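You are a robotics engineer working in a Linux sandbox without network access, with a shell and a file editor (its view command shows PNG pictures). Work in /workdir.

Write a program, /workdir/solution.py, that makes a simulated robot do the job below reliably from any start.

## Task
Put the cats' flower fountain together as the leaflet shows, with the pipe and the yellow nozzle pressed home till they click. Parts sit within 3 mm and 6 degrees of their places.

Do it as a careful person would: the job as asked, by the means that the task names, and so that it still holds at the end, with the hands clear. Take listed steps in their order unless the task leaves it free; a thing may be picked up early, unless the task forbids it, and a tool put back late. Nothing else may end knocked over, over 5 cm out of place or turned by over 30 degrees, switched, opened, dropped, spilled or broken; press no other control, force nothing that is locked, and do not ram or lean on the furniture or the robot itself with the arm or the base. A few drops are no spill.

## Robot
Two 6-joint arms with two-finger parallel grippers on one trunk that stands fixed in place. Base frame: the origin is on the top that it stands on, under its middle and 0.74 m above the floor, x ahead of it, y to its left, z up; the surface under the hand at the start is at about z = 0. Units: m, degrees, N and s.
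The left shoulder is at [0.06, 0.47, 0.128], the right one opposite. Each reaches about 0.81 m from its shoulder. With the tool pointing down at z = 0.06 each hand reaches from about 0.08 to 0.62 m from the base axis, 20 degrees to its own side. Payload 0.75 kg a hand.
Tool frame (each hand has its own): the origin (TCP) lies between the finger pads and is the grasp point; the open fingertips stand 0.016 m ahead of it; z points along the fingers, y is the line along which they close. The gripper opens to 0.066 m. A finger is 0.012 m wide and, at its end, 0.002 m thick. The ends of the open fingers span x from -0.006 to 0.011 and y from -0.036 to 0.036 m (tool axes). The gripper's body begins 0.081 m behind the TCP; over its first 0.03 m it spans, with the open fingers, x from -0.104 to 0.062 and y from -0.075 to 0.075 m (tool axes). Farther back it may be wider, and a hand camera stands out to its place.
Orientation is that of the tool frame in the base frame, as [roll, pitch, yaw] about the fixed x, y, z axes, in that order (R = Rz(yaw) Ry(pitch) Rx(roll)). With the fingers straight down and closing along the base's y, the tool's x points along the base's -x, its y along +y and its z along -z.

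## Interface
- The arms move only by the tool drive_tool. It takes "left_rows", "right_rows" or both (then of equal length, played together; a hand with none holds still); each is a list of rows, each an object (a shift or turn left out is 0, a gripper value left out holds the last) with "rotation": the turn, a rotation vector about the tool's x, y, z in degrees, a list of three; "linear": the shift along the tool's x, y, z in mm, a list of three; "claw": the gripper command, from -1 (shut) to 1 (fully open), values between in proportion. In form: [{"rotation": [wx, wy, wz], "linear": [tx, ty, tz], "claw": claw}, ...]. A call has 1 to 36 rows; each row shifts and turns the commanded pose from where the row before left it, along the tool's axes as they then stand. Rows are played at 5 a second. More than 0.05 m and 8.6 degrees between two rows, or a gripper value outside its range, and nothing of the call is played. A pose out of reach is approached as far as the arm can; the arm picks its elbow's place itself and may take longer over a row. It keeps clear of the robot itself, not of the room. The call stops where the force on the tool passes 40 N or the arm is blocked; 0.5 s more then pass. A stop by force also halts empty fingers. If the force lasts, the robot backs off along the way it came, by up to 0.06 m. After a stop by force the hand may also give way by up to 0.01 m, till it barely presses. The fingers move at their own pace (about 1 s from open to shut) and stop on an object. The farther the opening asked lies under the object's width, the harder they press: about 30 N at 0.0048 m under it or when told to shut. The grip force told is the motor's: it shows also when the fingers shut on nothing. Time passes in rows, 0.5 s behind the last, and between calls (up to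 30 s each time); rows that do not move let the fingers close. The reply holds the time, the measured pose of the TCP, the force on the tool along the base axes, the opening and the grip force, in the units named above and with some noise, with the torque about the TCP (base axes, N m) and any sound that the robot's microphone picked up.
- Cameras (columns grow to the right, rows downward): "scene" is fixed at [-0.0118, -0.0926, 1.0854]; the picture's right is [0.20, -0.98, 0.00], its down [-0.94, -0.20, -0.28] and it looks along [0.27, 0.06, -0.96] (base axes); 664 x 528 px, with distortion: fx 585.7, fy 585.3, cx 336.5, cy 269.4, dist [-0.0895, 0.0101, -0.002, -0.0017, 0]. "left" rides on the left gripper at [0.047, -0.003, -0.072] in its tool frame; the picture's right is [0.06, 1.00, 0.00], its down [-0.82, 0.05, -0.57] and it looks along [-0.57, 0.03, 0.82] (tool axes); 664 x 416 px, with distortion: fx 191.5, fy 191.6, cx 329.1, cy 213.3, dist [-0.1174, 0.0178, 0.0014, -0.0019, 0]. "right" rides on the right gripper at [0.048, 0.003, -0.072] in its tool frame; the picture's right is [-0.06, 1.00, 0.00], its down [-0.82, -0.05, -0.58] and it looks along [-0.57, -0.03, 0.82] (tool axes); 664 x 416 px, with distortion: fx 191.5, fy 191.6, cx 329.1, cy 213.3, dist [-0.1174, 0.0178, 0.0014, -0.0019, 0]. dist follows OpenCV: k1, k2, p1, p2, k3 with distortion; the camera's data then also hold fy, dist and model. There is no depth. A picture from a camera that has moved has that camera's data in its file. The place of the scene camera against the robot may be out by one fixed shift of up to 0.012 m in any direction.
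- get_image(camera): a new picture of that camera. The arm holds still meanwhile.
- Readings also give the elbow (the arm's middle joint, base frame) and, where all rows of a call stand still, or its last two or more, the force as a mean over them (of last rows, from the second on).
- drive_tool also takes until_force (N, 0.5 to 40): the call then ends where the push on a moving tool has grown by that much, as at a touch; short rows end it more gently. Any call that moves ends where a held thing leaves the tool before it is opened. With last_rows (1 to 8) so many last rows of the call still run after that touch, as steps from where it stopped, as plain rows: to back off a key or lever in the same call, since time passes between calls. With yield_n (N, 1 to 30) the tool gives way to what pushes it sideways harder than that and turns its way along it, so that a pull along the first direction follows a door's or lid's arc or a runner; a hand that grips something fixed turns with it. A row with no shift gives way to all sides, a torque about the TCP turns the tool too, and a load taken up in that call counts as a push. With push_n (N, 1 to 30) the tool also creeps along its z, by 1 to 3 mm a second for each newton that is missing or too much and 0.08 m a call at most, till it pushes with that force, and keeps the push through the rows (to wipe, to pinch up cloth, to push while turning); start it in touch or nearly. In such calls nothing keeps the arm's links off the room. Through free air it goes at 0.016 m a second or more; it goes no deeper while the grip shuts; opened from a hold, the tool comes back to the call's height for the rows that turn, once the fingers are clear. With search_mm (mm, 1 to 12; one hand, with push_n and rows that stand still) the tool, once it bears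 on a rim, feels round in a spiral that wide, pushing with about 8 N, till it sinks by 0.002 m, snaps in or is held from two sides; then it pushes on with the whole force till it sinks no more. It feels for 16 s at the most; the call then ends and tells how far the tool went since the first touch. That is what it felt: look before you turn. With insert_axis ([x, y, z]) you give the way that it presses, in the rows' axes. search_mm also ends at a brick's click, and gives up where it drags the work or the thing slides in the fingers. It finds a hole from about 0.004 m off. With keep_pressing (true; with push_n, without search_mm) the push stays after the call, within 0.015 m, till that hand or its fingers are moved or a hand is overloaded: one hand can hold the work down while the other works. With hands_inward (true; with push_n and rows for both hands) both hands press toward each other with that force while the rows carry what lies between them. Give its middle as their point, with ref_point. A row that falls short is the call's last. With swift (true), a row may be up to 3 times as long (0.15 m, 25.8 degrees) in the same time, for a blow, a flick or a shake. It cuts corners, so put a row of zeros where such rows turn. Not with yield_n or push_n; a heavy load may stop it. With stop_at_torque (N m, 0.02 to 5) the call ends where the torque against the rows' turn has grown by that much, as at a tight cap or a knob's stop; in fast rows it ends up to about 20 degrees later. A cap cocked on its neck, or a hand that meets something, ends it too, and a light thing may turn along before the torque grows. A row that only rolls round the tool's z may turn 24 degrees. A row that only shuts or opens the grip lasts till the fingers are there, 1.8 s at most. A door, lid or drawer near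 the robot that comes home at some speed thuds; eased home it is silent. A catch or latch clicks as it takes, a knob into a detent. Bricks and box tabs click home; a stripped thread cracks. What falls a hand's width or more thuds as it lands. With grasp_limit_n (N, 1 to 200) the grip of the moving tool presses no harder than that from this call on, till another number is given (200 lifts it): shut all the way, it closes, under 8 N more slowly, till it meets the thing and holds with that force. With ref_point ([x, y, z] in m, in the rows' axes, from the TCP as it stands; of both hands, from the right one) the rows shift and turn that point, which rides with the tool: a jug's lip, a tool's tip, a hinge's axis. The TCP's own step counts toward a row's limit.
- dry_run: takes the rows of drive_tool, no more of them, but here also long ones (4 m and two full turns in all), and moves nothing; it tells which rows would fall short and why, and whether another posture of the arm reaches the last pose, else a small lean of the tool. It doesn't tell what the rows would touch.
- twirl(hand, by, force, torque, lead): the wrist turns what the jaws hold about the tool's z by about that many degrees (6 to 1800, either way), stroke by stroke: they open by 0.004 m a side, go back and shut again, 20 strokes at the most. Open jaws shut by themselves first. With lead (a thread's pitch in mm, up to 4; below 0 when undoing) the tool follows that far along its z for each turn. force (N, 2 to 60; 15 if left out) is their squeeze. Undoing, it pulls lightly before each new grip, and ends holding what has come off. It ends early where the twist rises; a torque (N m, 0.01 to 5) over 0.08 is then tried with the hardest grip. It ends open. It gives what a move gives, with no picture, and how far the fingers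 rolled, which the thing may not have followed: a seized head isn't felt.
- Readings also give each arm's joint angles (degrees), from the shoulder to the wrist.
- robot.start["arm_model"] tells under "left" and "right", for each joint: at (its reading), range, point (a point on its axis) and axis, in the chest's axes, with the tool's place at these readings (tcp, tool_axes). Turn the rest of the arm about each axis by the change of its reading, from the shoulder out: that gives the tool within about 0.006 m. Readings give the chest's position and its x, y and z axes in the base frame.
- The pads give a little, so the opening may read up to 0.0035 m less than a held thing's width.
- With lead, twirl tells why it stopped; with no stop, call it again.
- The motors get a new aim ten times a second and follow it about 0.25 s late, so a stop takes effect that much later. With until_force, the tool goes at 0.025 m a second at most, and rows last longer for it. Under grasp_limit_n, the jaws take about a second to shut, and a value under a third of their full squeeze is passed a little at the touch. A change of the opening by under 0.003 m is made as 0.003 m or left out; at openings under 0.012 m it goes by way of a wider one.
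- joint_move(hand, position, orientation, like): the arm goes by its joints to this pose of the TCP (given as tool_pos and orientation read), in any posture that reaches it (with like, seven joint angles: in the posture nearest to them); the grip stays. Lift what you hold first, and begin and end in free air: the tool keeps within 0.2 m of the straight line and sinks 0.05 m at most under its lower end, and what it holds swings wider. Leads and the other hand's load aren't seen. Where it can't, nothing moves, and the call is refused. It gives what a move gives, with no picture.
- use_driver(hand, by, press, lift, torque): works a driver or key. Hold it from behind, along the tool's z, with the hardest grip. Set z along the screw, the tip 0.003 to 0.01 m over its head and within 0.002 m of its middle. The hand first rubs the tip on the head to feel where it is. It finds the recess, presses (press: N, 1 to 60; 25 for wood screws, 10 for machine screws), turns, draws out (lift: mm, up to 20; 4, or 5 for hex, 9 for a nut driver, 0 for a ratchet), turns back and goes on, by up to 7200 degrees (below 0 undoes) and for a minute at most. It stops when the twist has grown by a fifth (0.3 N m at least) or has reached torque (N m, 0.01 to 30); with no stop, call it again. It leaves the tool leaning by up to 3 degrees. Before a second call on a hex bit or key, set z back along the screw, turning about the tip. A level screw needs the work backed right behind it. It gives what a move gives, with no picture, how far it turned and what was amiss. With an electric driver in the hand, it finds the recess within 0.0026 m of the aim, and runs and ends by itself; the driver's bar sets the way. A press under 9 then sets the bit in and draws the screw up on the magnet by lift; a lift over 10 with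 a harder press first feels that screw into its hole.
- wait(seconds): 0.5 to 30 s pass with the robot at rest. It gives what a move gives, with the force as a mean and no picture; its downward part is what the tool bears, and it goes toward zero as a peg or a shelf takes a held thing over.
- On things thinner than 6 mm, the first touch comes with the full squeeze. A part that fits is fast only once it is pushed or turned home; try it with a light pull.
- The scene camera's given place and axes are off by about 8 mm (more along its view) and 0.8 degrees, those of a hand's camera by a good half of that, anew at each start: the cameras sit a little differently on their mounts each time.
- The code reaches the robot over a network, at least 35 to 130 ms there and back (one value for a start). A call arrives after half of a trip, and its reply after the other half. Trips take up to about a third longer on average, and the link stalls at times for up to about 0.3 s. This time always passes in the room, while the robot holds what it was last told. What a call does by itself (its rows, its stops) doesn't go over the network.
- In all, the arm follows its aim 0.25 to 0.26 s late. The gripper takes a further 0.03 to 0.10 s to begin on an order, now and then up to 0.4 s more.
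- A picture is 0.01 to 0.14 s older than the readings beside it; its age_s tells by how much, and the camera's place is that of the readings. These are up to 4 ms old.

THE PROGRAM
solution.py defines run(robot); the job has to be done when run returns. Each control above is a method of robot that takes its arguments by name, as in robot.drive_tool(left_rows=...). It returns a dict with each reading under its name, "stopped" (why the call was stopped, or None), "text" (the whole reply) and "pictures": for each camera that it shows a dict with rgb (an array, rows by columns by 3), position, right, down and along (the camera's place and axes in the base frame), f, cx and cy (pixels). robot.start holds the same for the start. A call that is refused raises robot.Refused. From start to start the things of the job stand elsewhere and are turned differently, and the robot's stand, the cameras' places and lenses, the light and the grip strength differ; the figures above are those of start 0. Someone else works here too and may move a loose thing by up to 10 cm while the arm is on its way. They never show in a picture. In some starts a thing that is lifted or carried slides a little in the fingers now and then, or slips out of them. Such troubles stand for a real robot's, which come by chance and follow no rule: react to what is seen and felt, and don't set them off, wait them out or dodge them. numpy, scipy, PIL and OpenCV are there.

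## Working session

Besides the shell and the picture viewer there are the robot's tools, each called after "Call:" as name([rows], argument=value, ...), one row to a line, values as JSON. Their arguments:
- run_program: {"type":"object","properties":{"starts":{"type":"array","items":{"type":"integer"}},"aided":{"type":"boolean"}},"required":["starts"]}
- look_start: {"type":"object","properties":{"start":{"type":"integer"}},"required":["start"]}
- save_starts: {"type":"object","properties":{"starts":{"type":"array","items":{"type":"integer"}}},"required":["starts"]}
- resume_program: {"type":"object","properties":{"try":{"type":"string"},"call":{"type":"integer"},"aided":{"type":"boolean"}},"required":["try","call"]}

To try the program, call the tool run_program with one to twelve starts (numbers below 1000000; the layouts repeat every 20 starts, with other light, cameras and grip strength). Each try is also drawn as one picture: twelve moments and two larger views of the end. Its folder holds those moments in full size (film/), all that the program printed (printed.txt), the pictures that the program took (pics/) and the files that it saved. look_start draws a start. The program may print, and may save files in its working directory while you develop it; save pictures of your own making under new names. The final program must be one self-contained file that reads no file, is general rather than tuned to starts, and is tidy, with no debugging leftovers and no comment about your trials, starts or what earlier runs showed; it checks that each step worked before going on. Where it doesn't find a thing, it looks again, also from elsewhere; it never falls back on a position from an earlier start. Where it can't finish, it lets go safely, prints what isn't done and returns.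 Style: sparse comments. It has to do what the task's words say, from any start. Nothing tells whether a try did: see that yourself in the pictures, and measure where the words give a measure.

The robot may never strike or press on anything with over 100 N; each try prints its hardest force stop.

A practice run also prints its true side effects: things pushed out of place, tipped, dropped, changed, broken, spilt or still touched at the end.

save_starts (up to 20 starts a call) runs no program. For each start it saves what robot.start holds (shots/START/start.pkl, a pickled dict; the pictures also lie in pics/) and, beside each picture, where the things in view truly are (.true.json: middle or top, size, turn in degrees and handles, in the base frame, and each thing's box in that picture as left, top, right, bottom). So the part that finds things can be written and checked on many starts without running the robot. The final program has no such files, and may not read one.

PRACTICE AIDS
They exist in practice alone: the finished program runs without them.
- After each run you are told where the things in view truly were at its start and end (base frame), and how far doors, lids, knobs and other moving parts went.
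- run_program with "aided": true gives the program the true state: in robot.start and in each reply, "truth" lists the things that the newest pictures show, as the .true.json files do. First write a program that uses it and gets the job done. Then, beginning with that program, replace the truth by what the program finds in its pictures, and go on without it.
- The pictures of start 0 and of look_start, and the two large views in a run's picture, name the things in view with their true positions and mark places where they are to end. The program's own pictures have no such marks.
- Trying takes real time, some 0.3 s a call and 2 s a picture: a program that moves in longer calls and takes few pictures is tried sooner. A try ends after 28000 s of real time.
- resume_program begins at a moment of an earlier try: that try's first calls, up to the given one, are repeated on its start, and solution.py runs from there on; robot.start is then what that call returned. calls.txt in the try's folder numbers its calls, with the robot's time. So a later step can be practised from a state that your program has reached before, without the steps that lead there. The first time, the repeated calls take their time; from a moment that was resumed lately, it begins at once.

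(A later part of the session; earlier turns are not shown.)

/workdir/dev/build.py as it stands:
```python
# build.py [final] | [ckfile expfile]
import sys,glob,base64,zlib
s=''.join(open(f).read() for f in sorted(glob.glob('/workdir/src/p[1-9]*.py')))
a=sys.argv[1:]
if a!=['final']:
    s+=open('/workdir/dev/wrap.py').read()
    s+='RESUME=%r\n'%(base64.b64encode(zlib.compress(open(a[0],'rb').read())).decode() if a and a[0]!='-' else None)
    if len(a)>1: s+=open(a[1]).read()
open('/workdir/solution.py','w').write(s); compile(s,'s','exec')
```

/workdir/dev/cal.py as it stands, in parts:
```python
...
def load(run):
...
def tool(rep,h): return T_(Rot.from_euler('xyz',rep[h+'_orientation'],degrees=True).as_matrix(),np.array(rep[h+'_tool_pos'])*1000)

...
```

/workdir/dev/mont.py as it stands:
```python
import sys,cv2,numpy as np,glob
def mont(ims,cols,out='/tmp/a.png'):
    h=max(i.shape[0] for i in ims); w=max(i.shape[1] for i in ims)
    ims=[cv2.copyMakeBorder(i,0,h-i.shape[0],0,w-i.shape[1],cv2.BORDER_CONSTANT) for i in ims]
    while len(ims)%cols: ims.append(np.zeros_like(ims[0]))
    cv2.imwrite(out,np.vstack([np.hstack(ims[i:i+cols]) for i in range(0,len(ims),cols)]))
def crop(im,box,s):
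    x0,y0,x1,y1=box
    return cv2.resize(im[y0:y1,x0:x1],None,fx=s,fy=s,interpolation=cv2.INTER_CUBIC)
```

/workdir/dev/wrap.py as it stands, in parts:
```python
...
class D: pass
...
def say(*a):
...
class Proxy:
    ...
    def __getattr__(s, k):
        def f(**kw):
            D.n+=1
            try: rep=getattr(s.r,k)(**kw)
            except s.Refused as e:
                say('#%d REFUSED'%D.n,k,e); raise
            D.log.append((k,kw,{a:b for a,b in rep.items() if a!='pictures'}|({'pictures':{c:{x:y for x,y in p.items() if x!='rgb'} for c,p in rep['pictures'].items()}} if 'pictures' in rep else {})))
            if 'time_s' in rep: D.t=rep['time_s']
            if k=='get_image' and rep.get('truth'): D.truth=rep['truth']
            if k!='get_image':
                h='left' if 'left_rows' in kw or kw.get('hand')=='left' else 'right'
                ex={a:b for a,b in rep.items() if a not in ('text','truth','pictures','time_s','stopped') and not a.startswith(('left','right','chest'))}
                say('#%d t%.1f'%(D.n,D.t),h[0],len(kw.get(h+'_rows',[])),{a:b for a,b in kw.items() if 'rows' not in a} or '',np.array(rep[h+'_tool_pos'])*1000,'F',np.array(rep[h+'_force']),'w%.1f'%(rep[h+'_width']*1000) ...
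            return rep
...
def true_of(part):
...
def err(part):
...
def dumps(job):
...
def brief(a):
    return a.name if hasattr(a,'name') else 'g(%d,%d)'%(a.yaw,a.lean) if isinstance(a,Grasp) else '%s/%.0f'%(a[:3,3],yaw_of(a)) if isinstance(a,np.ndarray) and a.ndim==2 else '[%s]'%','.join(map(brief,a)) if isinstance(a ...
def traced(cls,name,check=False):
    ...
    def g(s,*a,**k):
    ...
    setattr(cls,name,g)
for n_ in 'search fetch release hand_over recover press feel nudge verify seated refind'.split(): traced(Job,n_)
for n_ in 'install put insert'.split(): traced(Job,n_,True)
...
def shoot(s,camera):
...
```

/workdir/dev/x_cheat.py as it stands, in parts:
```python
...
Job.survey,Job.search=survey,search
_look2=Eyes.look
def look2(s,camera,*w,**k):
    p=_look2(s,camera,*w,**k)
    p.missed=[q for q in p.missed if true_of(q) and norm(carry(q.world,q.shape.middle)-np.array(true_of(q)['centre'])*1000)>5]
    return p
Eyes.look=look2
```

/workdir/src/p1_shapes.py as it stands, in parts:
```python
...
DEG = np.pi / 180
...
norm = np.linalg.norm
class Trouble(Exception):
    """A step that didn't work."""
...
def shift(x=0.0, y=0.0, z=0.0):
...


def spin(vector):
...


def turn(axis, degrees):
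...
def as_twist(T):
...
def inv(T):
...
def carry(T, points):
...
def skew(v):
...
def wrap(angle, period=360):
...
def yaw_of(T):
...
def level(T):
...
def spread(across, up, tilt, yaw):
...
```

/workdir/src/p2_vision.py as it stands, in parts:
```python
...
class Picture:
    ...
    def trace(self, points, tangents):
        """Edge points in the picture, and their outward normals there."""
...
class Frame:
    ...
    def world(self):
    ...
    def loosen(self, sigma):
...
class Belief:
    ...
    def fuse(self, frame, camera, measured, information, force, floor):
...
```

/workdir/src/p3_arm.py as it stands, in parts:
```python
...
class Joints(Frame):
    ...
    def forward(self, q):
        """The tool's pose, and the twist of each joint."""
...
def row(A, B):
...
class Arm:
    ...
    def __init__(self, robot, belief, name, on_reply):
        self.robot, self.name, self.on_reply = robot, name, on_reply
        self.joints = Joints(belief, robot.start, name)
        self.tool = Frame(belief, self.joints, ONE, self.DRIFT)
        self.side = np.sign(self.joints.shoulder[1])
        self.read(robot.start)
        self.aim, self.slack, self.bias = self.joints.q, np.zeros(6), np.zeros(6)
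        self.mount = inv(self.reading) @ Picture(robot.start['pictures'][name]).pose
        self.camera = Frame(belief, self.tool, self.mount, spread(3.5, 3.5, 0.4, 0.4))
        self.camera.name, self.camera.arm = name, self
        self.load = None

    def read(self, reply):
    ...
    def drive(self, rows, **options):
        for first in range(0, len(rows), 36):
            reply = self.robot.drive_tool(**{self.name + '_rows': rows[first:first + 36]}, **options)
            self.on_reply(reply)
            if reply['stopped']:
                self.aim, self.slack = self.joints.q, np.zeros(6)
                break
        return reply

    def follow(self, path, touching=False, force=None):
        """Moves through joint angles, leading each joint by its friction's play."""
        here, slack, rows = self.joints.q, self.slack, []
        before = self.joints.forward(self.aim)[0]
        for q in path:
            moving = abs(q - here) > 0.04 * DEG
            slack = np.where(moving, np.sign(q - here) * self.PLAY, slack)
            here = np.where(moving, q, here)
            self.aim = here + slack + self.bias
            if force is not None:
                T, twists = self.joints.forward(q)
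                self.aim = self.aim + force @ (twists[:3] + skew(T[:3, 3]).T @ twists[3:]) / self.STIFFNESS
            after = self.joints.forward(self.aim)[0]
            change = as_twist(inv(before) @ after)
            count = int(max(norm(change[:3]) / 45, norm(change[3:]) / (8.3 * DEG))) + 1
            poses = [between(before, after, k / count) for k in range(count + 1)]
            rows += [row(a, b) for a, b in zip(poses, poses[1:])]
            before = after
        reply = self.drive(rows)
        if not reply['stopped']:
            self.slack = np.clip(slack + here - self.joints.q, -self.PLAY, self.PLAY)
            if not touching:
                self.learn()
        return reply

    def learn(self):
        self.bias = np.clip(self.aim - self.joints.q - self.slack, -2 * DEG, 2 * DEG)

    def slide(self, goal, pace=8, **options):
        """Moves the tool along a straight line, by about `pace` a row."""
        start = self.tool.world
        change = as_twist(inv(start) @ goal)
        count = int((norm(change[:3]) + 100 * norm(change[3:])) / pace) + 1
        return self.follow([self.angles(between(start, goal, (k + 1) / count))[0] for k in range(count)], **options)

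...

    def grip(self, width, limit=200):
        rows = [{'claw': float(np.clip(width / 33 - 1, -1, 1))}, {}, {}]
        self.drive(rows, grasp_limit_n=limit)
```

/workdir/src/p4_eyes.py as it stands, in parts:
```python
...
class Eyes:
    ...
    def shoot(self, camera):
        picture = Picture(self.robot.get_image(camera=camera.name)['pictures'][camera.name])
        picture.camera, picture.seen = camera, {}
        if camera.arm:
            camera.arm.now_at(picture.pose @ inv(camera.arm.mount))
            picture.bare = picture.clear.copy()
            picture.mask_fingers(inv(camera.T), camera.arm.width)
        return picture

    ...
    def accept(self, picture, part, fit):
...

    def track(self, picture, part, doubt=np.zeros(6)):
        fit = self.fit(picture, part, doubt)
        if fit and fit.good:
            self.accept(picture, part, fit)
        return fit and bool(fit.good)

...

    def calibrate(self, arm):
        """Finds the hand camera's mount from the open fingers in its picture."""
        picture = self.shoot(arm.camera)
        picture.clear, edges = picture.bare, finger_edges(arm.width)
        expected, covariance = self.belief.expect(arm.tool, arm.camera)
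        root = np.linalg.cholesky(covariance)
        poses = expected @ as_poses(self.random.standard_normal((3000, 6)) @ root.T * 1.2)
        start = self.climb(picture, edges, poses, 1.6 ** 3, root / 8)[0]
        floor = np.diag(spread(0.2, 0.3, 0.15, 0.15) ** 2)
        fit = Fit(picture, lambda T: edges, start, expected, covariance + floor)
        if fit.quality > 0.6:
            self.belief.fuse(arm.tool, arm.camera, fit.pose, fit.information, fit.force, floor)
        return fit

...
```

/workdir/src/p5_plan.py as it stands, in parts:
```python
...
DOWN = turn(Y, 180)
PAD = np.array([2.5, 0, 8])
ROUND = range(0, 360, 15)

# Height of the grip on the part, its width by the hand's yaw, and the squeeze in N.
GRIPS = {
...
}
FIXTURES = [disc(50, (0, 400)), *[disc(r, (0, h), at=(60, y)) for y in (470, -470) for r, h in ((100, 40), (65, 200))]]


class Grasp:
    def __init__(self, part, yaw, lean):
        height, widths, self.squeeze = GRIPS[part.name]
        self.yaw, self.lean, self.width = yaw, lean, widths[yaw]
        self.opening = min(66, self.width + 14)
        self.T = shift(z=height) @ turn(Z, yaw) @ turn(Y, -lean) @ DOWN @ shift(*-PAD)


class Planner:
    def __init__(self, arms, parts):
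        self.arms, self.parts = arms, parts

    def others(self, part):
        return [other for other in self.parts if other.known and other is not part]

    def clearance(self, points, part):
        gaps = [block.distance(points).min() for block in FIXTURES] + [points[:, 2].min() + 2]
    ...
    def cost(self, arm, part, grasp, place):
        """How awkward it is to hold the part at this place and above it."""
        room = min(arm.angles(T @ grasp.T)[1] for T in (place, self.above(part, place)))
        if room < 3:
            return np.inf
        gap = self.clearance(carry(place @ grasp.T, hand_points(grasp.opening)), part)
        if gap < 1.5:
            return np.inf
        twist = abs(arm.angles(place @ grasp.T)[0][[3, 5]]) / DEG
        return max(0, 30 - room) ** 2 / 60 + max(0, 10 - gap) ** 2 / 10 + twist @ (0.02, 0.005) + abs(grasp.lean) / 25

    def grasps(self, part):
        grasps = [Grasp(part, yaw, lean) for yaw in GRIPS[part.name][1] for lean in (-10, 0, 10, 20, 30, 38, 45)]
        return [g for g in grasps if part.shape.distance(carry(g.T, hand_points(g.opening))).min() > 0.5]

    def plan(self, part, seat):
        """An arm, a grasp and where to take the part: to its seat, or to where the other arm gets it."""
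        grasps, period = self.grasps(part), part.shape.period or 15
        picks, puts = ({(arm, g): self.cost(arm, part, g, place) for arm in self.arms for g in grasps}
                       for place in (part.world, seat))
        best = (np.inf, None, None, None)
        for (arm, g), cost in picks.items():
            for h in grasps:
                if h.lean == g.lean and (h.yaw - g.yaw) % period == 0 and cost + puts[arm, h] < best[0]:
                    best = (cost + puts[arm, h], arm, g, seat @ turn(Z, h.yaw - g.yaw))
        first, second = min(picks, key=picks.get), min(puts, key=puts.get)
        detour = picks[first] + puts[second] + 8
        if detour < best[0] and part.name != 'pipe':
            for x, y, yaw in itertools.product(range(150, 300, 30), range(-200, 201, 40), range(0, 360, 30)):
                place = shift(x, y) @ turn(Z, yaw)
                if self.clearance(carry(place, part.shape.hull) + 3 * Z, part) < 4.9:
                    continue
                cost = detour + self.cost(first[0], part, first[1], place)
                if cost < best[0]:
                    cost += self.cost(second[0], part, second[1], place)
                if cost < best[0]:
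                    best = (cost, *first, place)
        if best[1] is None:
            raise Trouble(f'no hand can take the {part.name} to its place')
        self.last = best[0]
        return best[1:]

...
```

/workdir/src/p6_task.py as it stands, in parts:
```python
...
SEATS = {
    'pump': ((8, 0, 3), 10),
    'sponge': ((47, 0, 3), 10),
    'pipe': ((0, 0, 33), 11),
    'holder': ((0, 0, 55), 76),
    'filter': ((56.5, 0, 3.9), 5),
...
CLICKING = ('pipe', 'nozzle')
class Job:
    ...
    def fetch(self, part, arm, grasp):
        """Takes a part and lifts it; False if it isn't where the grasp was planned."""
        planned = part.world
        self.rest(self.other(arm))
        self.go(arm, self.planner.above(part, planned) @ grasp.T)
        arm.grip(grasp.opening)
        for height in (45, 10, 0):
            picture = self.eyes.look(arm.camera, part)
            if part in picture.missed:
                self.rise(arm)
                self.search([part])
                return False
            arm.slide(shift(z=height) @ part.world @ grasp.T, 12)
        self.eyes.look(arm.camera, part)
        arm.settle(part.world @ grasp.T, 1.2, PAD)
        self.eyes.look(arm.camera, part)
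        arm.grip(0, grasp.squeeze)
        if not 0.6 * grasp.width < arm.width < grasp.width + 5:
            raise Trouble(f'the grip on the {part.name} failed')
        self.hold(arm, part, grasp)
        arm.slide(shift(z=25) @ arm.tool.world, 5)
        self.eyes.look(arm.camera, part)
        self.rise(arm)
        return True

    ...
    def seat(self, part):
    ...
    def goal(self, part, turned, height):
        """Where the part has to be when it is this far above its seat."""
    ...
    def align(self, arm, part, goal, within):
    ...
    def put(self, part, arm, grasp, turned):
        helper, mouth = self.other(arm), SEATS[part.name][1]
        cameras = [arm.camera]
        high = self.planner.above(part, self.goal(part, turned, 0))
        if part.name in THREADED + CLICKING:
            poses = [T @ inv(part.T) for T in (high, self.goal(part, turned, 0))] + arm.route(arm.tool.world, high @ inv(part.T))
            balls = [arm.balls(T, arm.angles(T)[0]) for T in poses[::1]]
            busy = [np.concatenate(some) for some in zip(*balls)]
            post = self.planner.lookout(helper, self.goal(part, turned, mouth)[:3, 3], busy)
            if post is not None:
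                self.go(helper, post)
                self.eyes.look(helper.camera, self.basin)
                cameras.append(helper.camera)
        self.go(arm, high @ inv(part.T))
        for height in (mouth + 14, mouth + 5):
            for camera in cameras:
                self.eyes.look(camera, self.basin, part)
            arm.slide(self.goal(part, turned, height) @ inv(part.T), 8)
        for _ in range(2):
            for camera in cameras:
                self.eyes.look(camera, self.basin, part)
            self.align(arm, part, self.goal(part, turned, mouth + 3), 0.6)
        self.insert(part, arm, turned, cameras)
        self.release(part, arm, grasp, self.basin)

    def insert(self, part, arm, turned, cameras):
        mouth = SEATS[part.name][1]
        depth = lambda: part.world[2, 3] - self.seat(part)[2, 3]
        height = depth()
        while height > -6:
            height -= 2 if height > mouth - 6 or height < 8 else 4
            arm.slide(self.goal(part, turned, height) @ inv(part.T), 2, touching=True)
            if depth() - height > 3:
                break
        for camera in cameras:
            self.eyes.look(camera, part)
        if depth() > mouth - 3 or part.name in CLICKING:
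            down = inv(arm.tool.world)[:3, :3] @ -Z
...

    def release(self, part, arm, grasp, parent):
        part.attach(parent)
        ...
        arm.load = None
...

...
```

```bash
cd /workdir; cat > dev/sh.py <<'E'
import sys,glob
from mont import *
run=glob.glob('/workdir/runs/%s'%sys.argv[1])[0]
ims=[]
for a in sys.argv[2:]:
    im=cv2.imread('%s/o%04d.jpg'%(run,int(a)))
    im=im[:480,100:900] if im.shape[0]<600 else im[200:900,100:1250]; im=cv2.resize(im,(800,480)); cv2.putText(im,a,(5,20),0,.7,(255,255,255),2); ims.append(im)
mont(ims,2)
E
cd dev; python3 sh.py 009_start6 31 39 41 59 126 130
```

```text
(no output)
```

View /tmp/a.png

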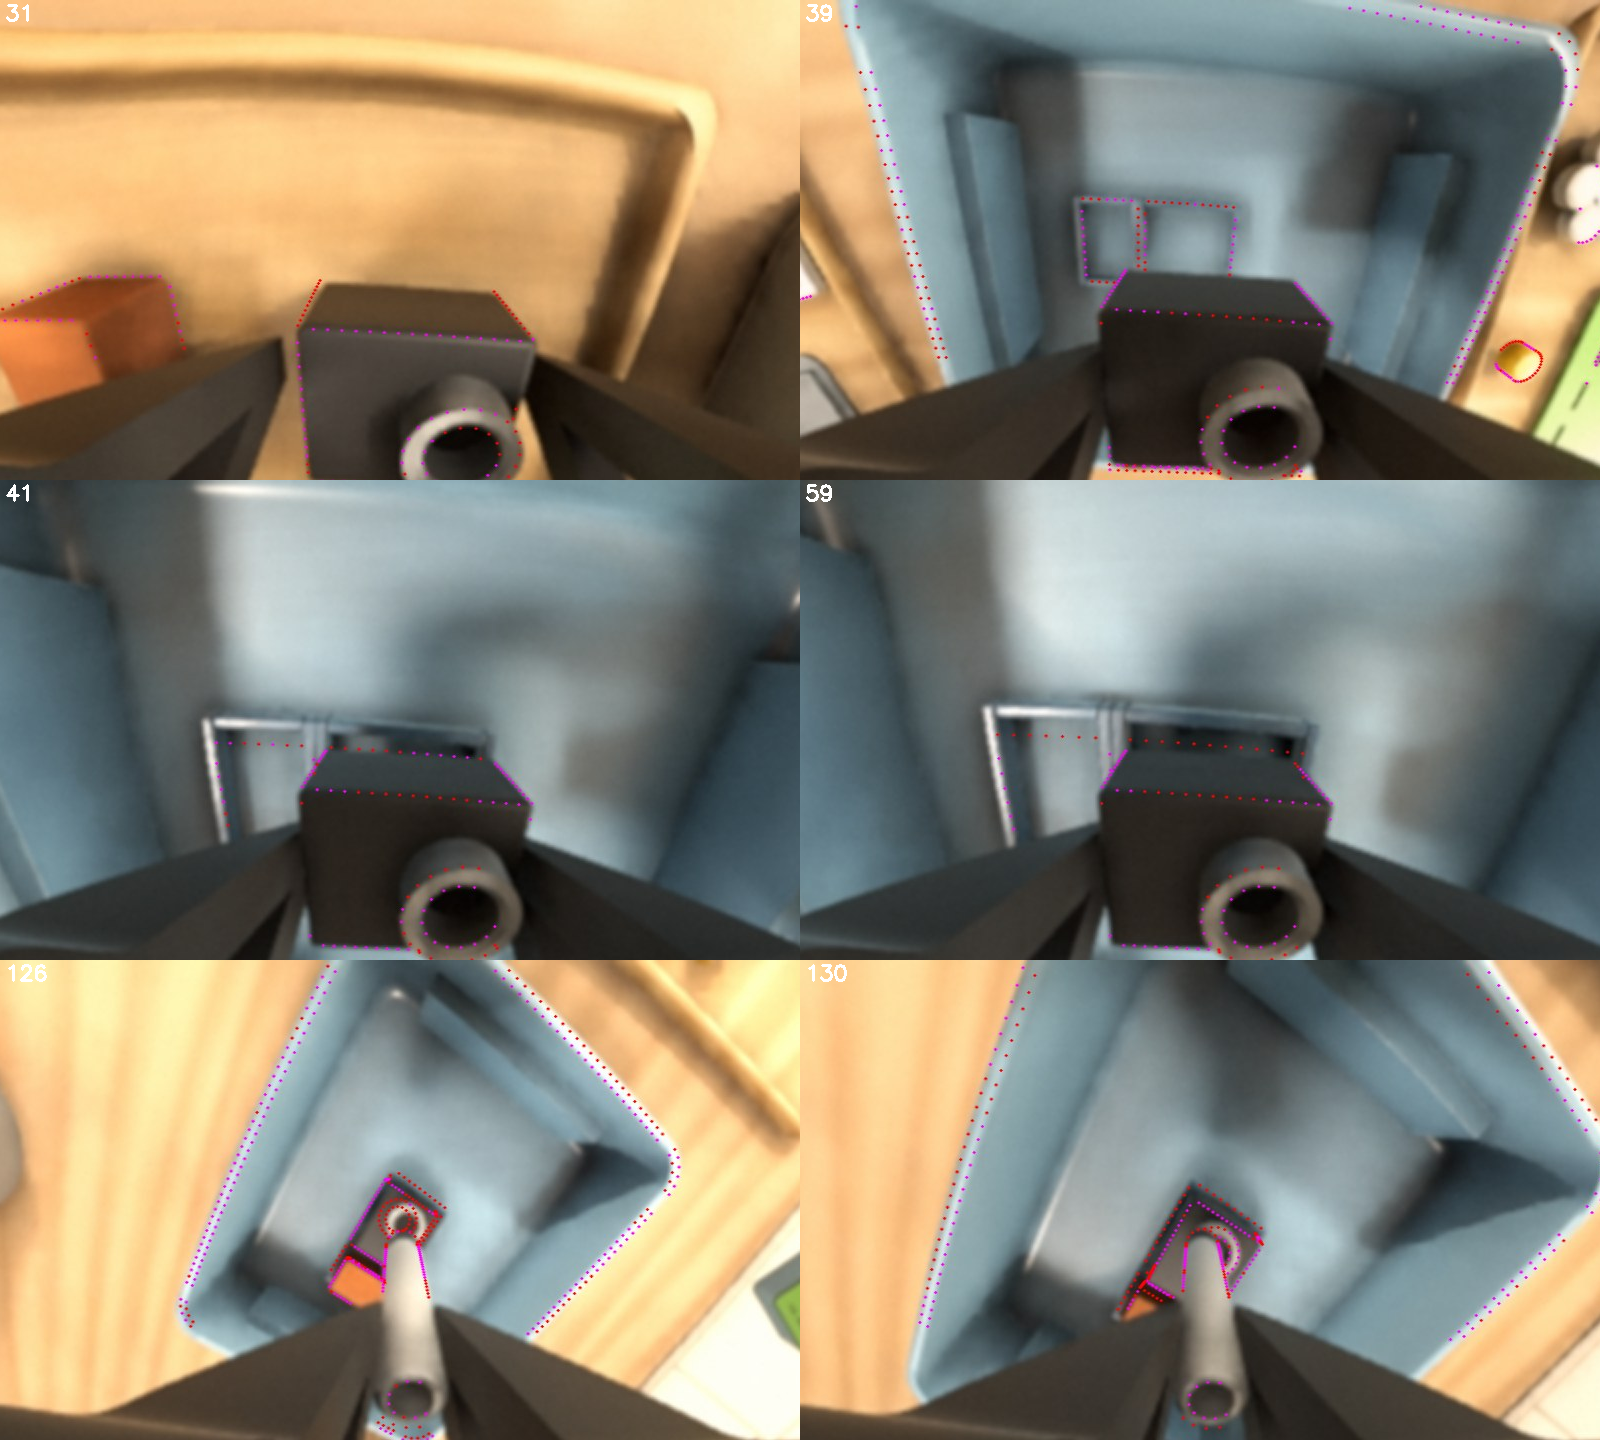

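```bash
cd /workdir; cat > dev/tr.sh <<'E'
#!/bin/bash
# tr.sh run from to keep-regex : trace lines by call number, only the fits of the named parts
python3 - "$@" <<'P'
import sys,re,glob
run=glob.glob('/workdir/runs/'+sys.argv[1])[0]; a,b=int(sys.argv[2]),int(sys.argv[3]); keep=sys.argv[4].split(',') if len(sys.argv)>4 else None; n=0
for l in open(run+'/trace.txt'):
    m=re.match(r'#(\d+)',l)
    if m: n=int(m.group(1))
    if not a<=n<=b or re.match(r'(left|right|chest)',l): continue
    if keep: l=re.sub(r' (bas|pum|spo|pip|hol|fil|cov|flo|noz)[:!][\d./]+(\([^)]*\))?',lambda m:m.group(0) if m.group(1) in keep else '',l)
    l=re.sub(r"'insert_axis': \[[^]]*\]",'',l).replace("; the commanded pose is now the measured one",'').replace("{'grasp_limit_n': 200}",'grip'); l=re.sub(r"'stopped in row[^}]*","",l); l=re.sub(r' +',' ',l).replace('[ ','[')
    print(l.rstrip()[:300])
P
E
chmod +x dev/tr.sh; dev/tr.sh 009_start7 20 175 bas,pum,pip | grep -v "^#[0-9]* t.* [lr] [0-9]* \[" | head -90
```

```text
#21 RIGHT bas:0.70/330/2.3(-0.0 -0.3 -0.8 y-0.4 t0/0)
== install pump call 21
== plan pump [329.8 48.7 2.7]/-98 call 21
== plan -> [left,g(90,0),[329.8 48.7 2.7]/-98]
== fetch pump left g(90,0) call 21
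#24 t34.5 l 3 grip [227.9 446.7 150.6] F [5.1 -0.8 1.5] w54.0
#25 LEFT pip:0.59/106/1.1(0.1 -0.0 0.0 y0.0 t0/0) pum:0.77/124/0.6(-0.4 0.2 -0.4 y-0.0 t0/0)
#27 LEFT pip!0.41/51/1.2(0.1 0.0 -0.0 y0.0 t0/0) pum:0.69/124/0.9(-0.4 0.3 -0.4 y-0.1 t0/0)
#29 LEFT pip!0.19/26/0.3(0.1 0.0 -0.0 y0.0 t0/0) pum:0.55/121/1.3(-0.5 0.3 -0.6 y-0.1 t0/0)
#31 LEFT pum:0.59/112/1.0(0.2 0.2 -2.2 y-0.4 t2/0)
#34 LEFT pum:0.58/116/0.7(0.1 0.3 -2.2 y-0.4 t1/0)
#35 t43.2 l 3 grip [229.3 443.3 32.8] F [4.2 -1.6 2.4] w39.1
#37 LEFT pip!0.28/39/0.4(0.1 0.0 -0.0 y0.0 t0/0) pum!0.50/90/0.3(0.5 0.6 -1.6 y-0.2 t1/0)
== fetch -> True
== put pump left g(90,0) 0.0 call 38
#40 LEFT bas:0.72/282/2.7(-0.1 -0.4 -0.9 y-0.5 t0/0) pum:0.66/92/2.5(0.2 -0.1 -2.1 y-1.2 t2/2)
#42 LEFT bas!0.46/70/1.8(-0.1 -0.4 -0.9 y-0.5 t0/0) pum!0.45/93/0.5(0.6 -0.0 -2.2 y-0.6 t1/1)
#44 LEFT bas!0.25/69/1.8(-0.1 -0.4 -0.9 y-0.5 t0/0) pum!0.47/94/0.7(0.7 -0.3 -2.1 y-1.3 t0/1)
#50 LEFT bas!0.31/68/1.6(-0.1 -0.4 -0.9 y-0.5 t0/0) pum!0.45/93/1.1(0.9 0.1 -2.6 y-0.6 t0/1)
== insert pump left 0.0 [left] call 55
#59 LEFT bas!0.15/67/0.9(-0.1 -0.4 -0.9 y-0.5 t0/0) pum!0.42/93/0.9(0.3 -0.6 -2.3 y-1.2 t0/0)
#60 t86.6 l 5 {'push_n': 8, 'search_mm': 4, } [337.4 54.6 33.1] F [-1.0 8.0 10.3] w39.1 {'the left tool went since the first touch': [-0.0001, 0.0017, 0.0002]} TEXT time_s: 86.6
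#61 LEFT bas!0.45/65/1.8(-0.1 -0.4 -0.9 y-0.5 t0/0) pum!0.47/93/0.7(0.6 -0.3 -2.3 y-1.0 t2/1)
== release pump left g(90,0) basin call 61
#62 t88.5 l 3 grip [335.1 50.3 32.5] F [0.1 1.1 9.8] w53.6
#63 LEFT bas!0.47/84/1.3(-0.1 -0.4 -0.9 y-0.5 t0/0) pum!0.47/105/0.6(0.6 -0.3 -2.3 y-1.0 t2/0)
#65 LEFT bas!0.28/90/1.0(-0.1 -0.4 -0.9 y-0.5 t0/0) pum!0.43/115/2.1(0.6 -0.3 -2.3 y-1.0 t2/0)
#67 LEFT bas:0.60/278/3.4(0.1 -0.3 -1.0 y-0.4 t0/0) pum:0.72/124/1.7(0.4 -1.4 -2.9 y-0.5 t1/0)
== install sponge call 67
== plan sponge [324.2 10.1 2.5]/-98 call 67
== plan -> [left,g(0,10),[324.2 10.1 2.5]/-98]
== fetch sponge left g(0,10) call 67
#70 t100.4 l 3 grip [215.2 379.3 141.6] F [1.4 -2.6 0.0] w48.1
#71 LEFT bas:0.55/166/1.2(0.1 -0.4 -1.0 y-0.4 t0/0) pip:0.57/106/1.1(0.1 0.0 0.0 y0.0 t0/0) pum!0.50/72/1.1
#73 LEFT bas:0.62/152/2.1(0.1 -0.4 -0.9 y-0.4 t0/0) pip!0.47/106/1.2(0.1 0.0 0.0 y0.0 t0/0)
#75 LEFT bas:0.64/96/1.3(0.1 -0.3 -0.9 y-0.4 t0/0) pip!0.22/94/2.2(0.1 0.0 0.0 y0.0 t0/0)
#77 LEFT bas:0.61/153/0.9(0.1 -0.3 -0.8 y-0.4 t0/0) pip!0.27/94/0.1(0.1 0.0 0.0 y0.0 t0/0)
#83 LEFT bas:0.65/137/0.4(0.1 -0.3 -0.8 y-0.4 t0/0) pip!0.39/106/1.1(0.1 0.0 0.0 y0.0 t0/0)
#84 t113.2 l 3 {'grasp_limit_n': 8} [230.0 374.4 35.0] F [1.2 1.1 -0.1] w23.3
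#86 LEFT bas:0.77/104/1.0(0.1 -0.3 -0.8 y-0.4 t0/0) pip!0.49/96/1.8(0.1 0.0 0.0 y0.0 t0/0)
== fetch -> True
== put sponge left g(0,10) 0.0 call 87
#90 LEFT bas:0.69/153/1.6(0.2 -0.4 -0.8 y-0.3 t0/0) pum:0.77/124/2.3
#92 LEFT bas:0.61/32/3.4(0.2 -0.4 -0.8 y-0.3 t0/0) pum:0.75/97/1.9
#94 LEFT bas:0.66/32/1.4(0.2 -0.4 -0.8 y-0.3 t0/0) pum:0.84/97/0.9
#100 LEFT bas:0.57/31/1.0(0.2 -0.4 -0.8 y-0.3 t0/0) pum:0.70/123/1.6
== insert sponge left 0.0 [left] call 105
#112 LEFT bas:0.84/31/1.4(0.2 -0.4 -0.8 y-0.3 t0/0) pum:0.79/92/1.1
== release sponge left g(0,10) basin call 112
#113 t150.3 l 3 grip [328.1 15.0 23.8] F [-2.7 3.0 10.6] w26.7
#114 LEFT bas:0.84/33/1.1(0.2 -0.4 -0.8 y-0.3 t0/0) pum:0.76/93/1.0
#116 LEFT bas:0.76/35/0.8(4.2 -8.4 -1.8 y-0.3 t0/1) pum:0.86/93/3.3
#118 LEFT bas!0.11/160/3.6(4.2 -26.4 -66.8 y-2.3 t0/25) pum!0.27/124/4.2
== install pipe call 118
== plan pipe [331.2 56.6 32.7]/-98 call 118
== plan -> [left,g(45,0),[331.2 56.6 32.7]/-98]
== fetch pipe left g(45,0) call 118
#121 t164.2 l 3 grip [215.2 322.9 190.4] F [3.4 -3.6 2.0] w24.4
#122 LEFT bas!0.19/142/3.5(43.2 -185.4 -19.8 y-46.3 t0/9) pip!0.04/106/1.5(-7.0 -55.0 0.0 y0.0 t0/8)
== cheat search [pipe]
#124 SCENE bas!0.09/341/0.3(43.2 -185.4 -19.8 y-46.3 t0/9) pip!0.08/106/0.3(-7.0 -55.0 0.0 y0.0 t0/8) pum!0.02/124/0.1
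 truth {'name': 'riser pipe', 'centre': [0.23, 0.367, 0.054], 'size': [0.012, 0.012, 0.098], 'yaw': -120.0, 'tilt': 8, 'foot_top_z': [0.005, 0.104]} was (-7.0 -55.0 0.0 y0.0 t0/8)
== fetch -> False
== plan pipe [331.2 56.6 32.7]/-98 call 124
== plan -> [left,g(90,0),[331.2 56.6 32.7]/-143]
== fetch pipe left g(90,0) call 124
#126 t174.7 l 3 grip [229.0 377.0 174.4] F [0.8 0.3 2.5] w24.4
#127 LEFT pip:0.68/106/1.7(-2.4 2.2 -0.4 y0.0 t4/8)
#129 LEFT pip!0.45/106/3.4(-2.4 2.2 -0.4 y0.0 t4/8)
#131 LEFT pip!0.28/106/3.0(-3.4 2.2 -0.4 y0.0 t4/9)
#133 LEFT pip!0.34/106/3.0(-6.4 2.2 -1.4 y0.0 t4/11)
#139 LEFT pip!0.35/106/4.3(-6.4 0.2 -3.4 y0.0 t4/10)
#140 t187.8 l 3 grip [226.2 378.5 85.5] F [-2.8 1.0 0.2] w16.6
#142 LEFT pip!0.21/81/2.6(-13.6 3.0 14.8 y0.0 t4/8)
== fetch -> True
== put pipe left g(90,0) -45.0 call 143
#145 RIGHT bas!0.12/305/3.9(44.2 -184.4 -19.8 y-46.3 t0/9) pum!0.17/111/2.0
#148 LEFT bas!0.06/215/2.5(44.2 -184.4 -19.8 y-46.3 t0/9) pip!0.04/79/1.7(98.2 -302.5 76.9 y0.0 t2/8) pum!0.06/102/2.4
#149 RIGHT bas!0.17/287/3.1(44.2 -184.4 -19.8 y-46.3 t0/9) pip!0.13/69/4.1(98.2 -302.5 76.9 y0.0 t2/8) pum!0.15/113/1.9
#151 LEFT bas!0.06/174/3.3(44.2 -184.4 -19.8 y-46.3 t0/9) pip!0.04/98/4.5(93.4 -305.8 24.3 y0.0 t3/8) pum!0.07/73/3.6
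#152 RIGHT bas!0.11/240/3.9(44.2 -184.4 -19.8 y-46.3 t0/9) pip!0.05/61/0.5(93.4 -305.8 24.3 y0.0 t3/8) pum!0.14/103/1.9
#154 LEFT bas!0.09/164/3.9(44.2 -184.4 -19.8 y-46.3 t0/9) pip!0.03/80/1.7(92.6 -306.0 18.5 y0.0 t2/8) pum!0.05/20/0.2
#155 RIGHT bas!0.17/217/4.4(44.2 -184.4 -19.8 y-46.3 t0/9) pip!0.05/42/1.1(92.6 -306.0 18.5 y0.0 t2/8) pum!0.12/100/1.7
#161 LEFT bas!0.10/164/2.7(44.2 -184.4 -19.8 y-46.3 t0/9) pip!0.04/97/4.5(93.7 -306.8 25.2 y0.0 t1/8) pum!0.04/78/3.6
#162 RIGHT bas!0.09/243/4.6(44.2 -184.4 -19.8 y-46.3 t0/9) pip!0.04/57/0.9(93.7 -306.8 25.2 y0.0 t1/8) pum!0.14/99/1.9
== insert pipe left -45.0 [left,right] call 167
#172 LEFT bas!0.07/154/4.0(44.2 -184.4 -19.8 y-46.3 t0/9) pip!0.00/58/0.4(93.9 -306.8 5.8 y0.0 t1/8) pum!0.04/78/4.3
#173 RIGHT bas!0.16/160/4.4(44.2 -184.4 -19.8 y-46.3 t0/9) pip!0.00/33/0.0(93.9 -306.8 5.9 y0.0 t1/8) pum!0.10/78/4.8
#174 t243.3 l 5 {'push_n': 22, 'search_mm': 4, } [331.5 69.7 24.1] F [-0.8 -1.1 2.4] w16.6 TEXT time_s: 243.3
#175 LEFT bas!0.00/0/0.0(44.2 -184.4 -19.8 y-46.3 t0/9) pip!0.00/36/0.0(96.8 -309.1 -62.6 y0.0 t0/8) pum!0.04/45/2.0
```

```bash
cd /workdir/dev; cat > c10.py <<'E'
from lib import *
for run,h,a,b in (('009_start6','right',22,60),('009_start7','right',22,50),('009_start6','left',154,170)):
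    log=pickle.load(open(f'../runs/{run}/log.pkl','rb')); print(run)
    for i,(k,kw,r) in enumerate(log):
        if a<=i+1<=b and 'time_s' in r and (i+1<a+14 or i%4==0): print(i+1,r['time_s'],np.array(r[h+'_tool_pos'])*1000,r[h+'_force'],r[h+'_joint angles'])
E
python3 c10.py
```

```text
009_start6
22 31.4 [ 278.30 -433.00  220.50] [-1.1, 0.9, -4.0] [7.1, -25.1, 0.0, 116.1, 2.8, 90.6, 7.9]
23 33.0 [ 278.20 -434.30  221.30] [0.0, 1.2, -2.2] [6.9, -25.2, 0.0, 116.0, 2.7, 90.8, 7.9]
24 34.5 [ 278.40 -434.30  221.50] [0.8, 1.3, -1.0] [6.9, -25.2, 0.0, 116.0, 2.7, 90.7, 7.9]
26 36.7 [ 278.70 -434.30  221.70] [0.8, 1.7, -1.0] [6.8, -25.2, 0.0, 115.9, 2.7, 90.7, 7.8]
28 38.1 [ 278.80 -434.30  221.60] [1.0, 2.0, -1.4] [6.8, -25.2, 0.0, 115.9, 2.7, 90.7, 7.8]
30 39.3 [ 278.90 -434.30  221.70] [1.2, 1.6, -1.3] [6.8, -25.2, 0.0, 115.9, 2.7, 90.7, 7.8]
32 40.4 [ 278.90 -434.30  221.80] [0.3, 1.5, -1.2] [6.8, -25.2, 0.0, 115.9, 2.7, 90.7, 7.8]
34 42.3 [ 279.00 -434.30  222.00] [0.9, 1.6, -0.7] [6.8, -25.2, 0.0, 115.9, 2.7, 90.7, 7.8]
35 44.0 [ 279.10 -434.40  222.10] [0.3, 0.6, -0.1] [6.8, -25.2, 0.0, 115.8, 2.7, 90.7, 7.8]
37 46.1 [ 279.00 -434.30  222.10] [0.6, 1.2, -0.2] [6.8, -25.2, 0.0, 115.8, 2.7, 90.6, 7.8]
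45 56.3 [ 279.20 -434.40  222.50] [0.9, 0.2, -1.1] [6.7, -25.3, 0.0, 115.8, 2.8, 90.6, 7.8]
53 62.4 [ 279.50 -434.60  222.80] [1.0, 1.1, -0.3] [6.7, -25.3, 0.0, 115.8, 2.8, 90.6, 7.8]
57 66.6 [ 279.50 -434.70  222.90] [0.2, -0.3, 0.1] [6.7, -25.3, 0.0, 115.7, 2.8, 90.6, 7.8]
009_start7
22 31.4 [ 280.90 -438.90  225.60] [4.9, 2.2, 2.7] [9.6, -24.9, 0.0, 114.9, -1.8, 91.3, 7.8]
23 33.1 [ 280.70 -439.00  225.50] [4.8, 3.1, 2.2] [9.6, -25.0, 0.0, 115.0, -1.8, 91.3, 7.8]
24 34.5 [ 280.60 -439.10  225.40] [5.2, 2.0, 2.4] [9.6, -25.0, 0.0, 115.0, -1.8, 91.3, 7.8]
26 36.8 [ 280.40 -439.20  225.30] [4.4, 1.9, 2.4] [9.6, -25.0, 0.0, 115.1, -1.8, 91.3, 7.7]
28 38.3 [ 280.00 -439.30  225.10] [5.3, 2.3, 1.8] [9.6, -25.0, 0.0, 115.1, -1.8, 91.3, 7.7]
30 39.4 [ 280.00 -439.30  225.00] [3.0, 1.8, 1.0] [9.6, -25.0, 0.0, 115.1, -1.8, 91.3, 7.7]
32 40.5 [ 279.90 -439.40  225.00] [3.1, 2.6, 0.8] [9.5, -25.0, 0.0, 115.1, -1.8, 91.3, 7.7]
33 41.4 [ 279.80 -439.40  224.90] [3.3, 0.7, 0.8] [9.5, -25.0, 0.0, 115.1, -1.8, 91.3, 7.7]
35 43.2 [ 279.70 -439.50  224.90] [2.7, 2.0, 0.9] [9.5, -25.0, 0.0, 115.2, -1.8, 91.3, 7.7]
41 54.3 [ 279.40 -440.00  224.40] [2.7, 1.2, 0.5] [9.5, -25.1, 0.0, 115.3, -1.8, 91.3, 7.7]
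45 56.8 [ 279.30 -440.10  224.40] [2.5, 1.2, 0.3] [9.4, -25.1, 0.0, 115.3, -1.8, 91.3, 7.7]
49 60.2 [ 279.20 -440.20  224.30] [2.7, 1.0, 0.8] [9.4, -25.2, 0.0, 115.3, -1.8, 91.3, 7.7]
009_start6
154 205.5 [ 270.60  440.60  223.80] [4.5, -1.2, 2.8] [7.8, -28.9, 0.0, 118.1, 0.1, 89.2, 8.6]
155 209.9 [ 269.80  440.90  223.10] [4.4, -2.2, 2.3] [7.7, -28.9, 0.0, 118.3, 0.1, 89.3, 8.6]
156 211.6 [ 269.70  441.00  223.00] [4.0, -0.7, 2.3] [7.7, -28.9, 0.0, 118.3, 0.1, 89.3, 8.6]
158 214.4 [ 269.50  441.10  222.80] [3.4, -0.4, 1.0] [7.7, -29.0, 0.0, 118.3, 0.1, 89.3, 8.6]
160 215.8 [ 269.40  441.10  222.70] [2.4, -0.9, 2.0] [7.7, -29.0, 0.0, 118.4, 0.1, 89.3, 8.6]
162 216.8 [ 269.30  441.20  222.70] [3.3, -1.0, 1.6] [7.7, -29.0, 0.0, 118.4, 0.1, 89.3, 8.6]
164 217.8 [ 269.40  441.30  222.60] [3.2, -0.8, 0.7] [7.7, -29.0, 0.0, 118.4, 0.1, 89.3, 8.6]
165 218.6 [ 269.40  441.30  222.60] [3.3, -1.5, 1.9] [7.7, -29.0, 0.0, 118.4, 0.1, 89.3, 8.6]
167 220.2 [ 269.30  441.30  222.60] [2.5, -0.6, 1.4] [7.7, -29.0, 0.0, 118.4, 0.1, 89.3, 8.6]
```

```bash
cd /workdir; python3 - <<'E'
def sub(p,old,new):
    s=open(p).read(); assert old in s,(p,old); open(p,'w').write(s.replace(old,new))
def between(p,a,b,new):
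    s=open(p).read(); i=s.index(a); j=s.index(b,i) if b else len(s); open(p,'w').write(s[:i]+new+s[j:])
p='src/p3_arm.py'
between(p,"    def follow(","    def slide(",'''    def follow(self, path, touching=False, force=None):
        """Moves through joint angles, leading each joint by its friction's play."""
        start = here = self.joints.q
        slack, rows = np.zeros(6), []
        before = self.joints.forward(self.aim)[0]
        for q in path:
            moving = abs(q - here) > 0.04 * DEG
            slack = np.where(moving, np.sign(q - here) * self.PLAY, slack)
            here = np.where(moving, q, here)
            self.aim = here + slack + self.bias
            if force is not None:
                T, twists = self.joints.forward(q)
                self.aim = self.aim + force @ (twists[:3] + skew(T[:3, 3]).T @ twists[3:]) / self.STIFFNESS
            after = self.joints.forward(self.aim)[0]
            change = as_twist(inv(before) @ after)
            count = int(max(norm(change[:3]) / 45, norm(change[3:]) / (8.3 * DEG))) + 1
            poses = [between(before, after, k / count) for k in range(count + 1)]
            rows += [row(a, b) for a, b in zip(poses, poses[1:])]
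            before = after
        reply = self.drive(rows + [{}, {}])
        if not reply['stopped'] and not touching:
            gain = np.interp(abs(here - start).max() / DEG, (1, 15), (0.4, 1))
            self.bias = np.clip(self.bias + gain * (here - self.joints.q), -2 * DEG, 2 * DEG)
        return reply

''')
sub(p,"self.aim, self.slack, self.bias = self.joints.q, np.zeros(6), np.zeros(6)","self.aim, self.bias = self.joints.q, np.zeros(6)")
sub(p,"self.aim, self.slack = self.joints.q, np.zeros(6)","self.aim = self.joints.q")
sub(p,"tries=5","tries=3")
p='src/p4_eyes.py'
between(p,"    def track(","    def calibrate(",'''    def track(self, picture, part):
        fit = picture.fits[part] = self.fit(picture, part)
        if fit and fit.good:
            self.accept(picture, part, fit)

    def look(self, camera, *wanted):
        """Takes a picture and updates the belief by all known parts in it, the largest first."""
        picture = self.shoot(camera)
        for part in sorted(self.parts, key=lambda part: -part.shape.size):
            if part.known and part.shape.colour:
                self.track(picture, part)
        picture.missed = [part for part, fit in picture.fits.items() if fit and not fit.good]
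        return picture

''')
sub(p,"picture.camera, picture.seen = camera, {}","picture.camera, picture.seen, picture.fits = camera, {}, {}")
p='src/p5_plan.py'
between(p,"# Height of the grip","FIXTURES",'''# Heights of the grip on the part, the best first, and its width by the hand's yaw.
GRIPS = {
    'pump': ((24,), {0: 34, 90: 40, 180: 34, 270: 40}),
    'sponge': ((24,), {0: 34, 180: 34}),
    'pipe': ((38, 52, 66, 82), dict.fromkeys(ROUND, 12)),
    'holder': ((21,), dict.fromkeys(ROUND, 27)),
    'filter': ((19.5,), {90: 13, 270: 13, 0: 27, 180: 27}),
    'cover': ((22,), dict.fromkeys(ROUND, 38)),
    'flower': ((15,), dict.fromkeys(range(0, 360, 60), 50)),
    'nozzle': ((12,), dict.fromkeys(ROUND, 21.6)),
}
''')
between(p,"class Grasp:","class Planner",'''class Grasp:
    def __init__(self, part, height, yaw, lean):
        heights, widths = GRIPS[part.name]
        self.height, self.yaw, self.lean, self.width = height, yaw, lean, widths[yaw]
        self.opening, self.closing = min(66, self.width + 14), 28 * (part.name == 'sponge')
        self.cost = abs(lean) / 25 + (height - heights[0]) / 12
        self.T = shift(z=height) @ turn(Z, yaw) @ turn(Y, -lean) @ DOWN @ shift(*-PAD)


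''')
sub(p,"+ abs(grasp.lean) / 25","+ grasp.cost")
sub(p,"[Grasp(part, yaw, lean) for yaw in GRIPS[part.name][1] for lean in (-10, 0, 10, 20, 30, 38, 45)]","[Grasp(part, *how) for how in itertools.product(*GRIPS[part.name], (-10, 0, 10, 20, 30, 38, 45))]")
sub(p,"if h.lean == g.lean and","if (h.height, h.lean) == (g.height, g.lean) and")
p='src/p6_task.py'
sub(p,"arm.grip(0, grasp.squeeze)","arm.grip(grasp.closing)")
sub(p,"for height in (mouth + 14, mouth + 5):","for height in (mouth + 16, mouth + 5):")
between(p,"        for _ in range(2):\n            for camera","        self.insert(",'''        for camera in cameras:
            self.eyes.look(camera, self.basin, part)
        self.align(arm, part, self.goal(part, turned, mouth + 4), 1.0)
''')
between(p,"    def insert(","    def release(",'''    def depth(self, part):
        return part.world[2, 3] - self.seat(part)[2, 3]

    def lower(self, part, arm, turned):
        """Lowers a part step by step till it bears or is home."""
        mouth = SEATS[part.name][1]
        while self.depth(part) > -1:
            before = self.depth(part)
            step = 6 if 10 < before < mouth - 4 else 3
            arm.slide(self.goal(part, turned, max(before - step, -2.5)) @ inv(part.T), 1.5, touching=True)
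            if before - self.depth(part) < 0.9:
                break

    def insert(self, part, arm, turned, cameras):
        self.lower(part, arm, turned)
        for camera in cameras:
            self.eyes.look(camera, part)
        if self.depth(part) > 3 or part.name in CLICKING:
            down = inv(arm.tool.world)[:3, :3] @ -Z
            arm.drive([{}] * 5, push_n=25 if part.name in CLICKING else 4, search_mm=4, insert_axis=down.tolist())
            arm.aim = arm.joints.q
            for camera in cameras:
                self.eyes.look(camera, part)

''')
sub(p,'''        arm.grip(grasp.opening)
        self.eyes.look(arm.camera, part)
''','''        arm.grip(grasp.opening)
        if arm.width < grasp.opening - 4:
            raise Trouble('the fingers are stuck')
        self.eyes.look(arm.camera, part)
''')
p='src/p3_arm.py'
between(p,"    def grip(",None,'''    def grip(self, width):
        self.drive([{'claw': float(np.clip(width / 33 - 1, -1, 1))}, {}, {}])
''')
p='dev/wrap.py'
sub(p,"""('TEXT '+rep['text'][:600]) if 'search_mm' in kw else ''""","""' '.join(l for l in rep['text'].split('\\n') if not l.startswith(('left','right','chest','time_s','truth','stopped')))[:300] if ex else ''""")
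sub(p,"rep['stopped'] or '',ex or '',","rep['stopped'] or '',")
sub(p,"'g(%d,%d)'%(a.yaw,a.lean)","'g(%d,%d,%d)'%(a.height,a.yaw,a.lean)")
sub(p,"'search fetch release","'lower search fetch release")
p='dev/x_cheat.py'
between(p,"_look2=Eyes.look",None,'''_look2=Eyes.look
def fuse_truth(s):
    for part in s.parts:
        t=true_of(part)
        if not t or not part.known or not part.shape.colour: continue
        c=np.array(t['centre'])*1000; W=part.world; m=part.shape.middle; d=norm(carry(W,m)-c)
        if part.name=='filter' and d>30: continue
        if d>2.5:
            say('   OFF',part.name,err(part)); part.loosen(spread(d,d*(part.name!='basin'),0 if part.name=='basin' else 3,min(30,2*d)))
        elif any(a.load is part for a in s.arms): part.loosen(spread(.2,.2,.4,.3))
        M=W.copy(); info=np.zeros((6,6))
        if part.shape.period:
            dy=wrap(t['yaw']-yaw_of(W),part.shape.period); M[:3,:3]=spin(Z*dy*DEG)@M[:3,:3]; info[5,5]=1/(.6*DEG)**2
            if abs(dy)>3: say('   OFFYAW',part.name,dy); part.loosen(spread(0,0,0,abs(dy)))
        if t['tilt']==0:
            M=level(M); info[3,3]=info[4,4]=1/(.4*DEG)**2
        M[:3,3]=c-M[:3,:3]@m; A=np.hstack([np.eye(3),-skew(m)]); info+=A.T@A/.8**2
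        s.belief.fuse(part,None,M,info,np.zeros(6),np.diag(spread(.3,.3,.1,.2)**2))
def look2(s,camera,*w,**k):
    p=_look2(s,camera,*w,**k); fuse_truth(s); p.missed=[]
    open('t%04d.pkl'%p.n,'wb').write(zlib.compress(dumps((s,camera,D.truth)),1))
    return p
Eyes.look=look2
''')
E
python3 dev/build.py - dev/x_cheat.py; cd dev; export OMP_NUM_THREADS=1; python3 t5.py 0 3 6 11
```

```text
0 pum:L20(7) spo:L10(2) pip:L20(3) hol:R10(1) fil:R10(1) fil:R10(2) cov:L30(4) flo:R38(6) noz:L30(8) 19s
3 pum:L-10(4) spo:L30(6) pip:L10(2) hol:R0(0) fil:R10(2) fil:R0(0) cov:L20(3) flo:L20(3) noz:L20(7) 23s
6 pum:L0(0) spo:L0(1) pip:L0(0) hol:R20(2) fil:R10(1) fil:R38(9) cov:L0(0) flo:L0(0) noz:L0(3) 25s
11 pum:L0(9)@180,0>R0(1) spo:L0(9)@270,0>R0(0) pip:R38(5) hol:R0(0) fil:R0(1) fil:R0(0) cov:L45(7) flo:R30(4) noz:L45(10) 29s
```

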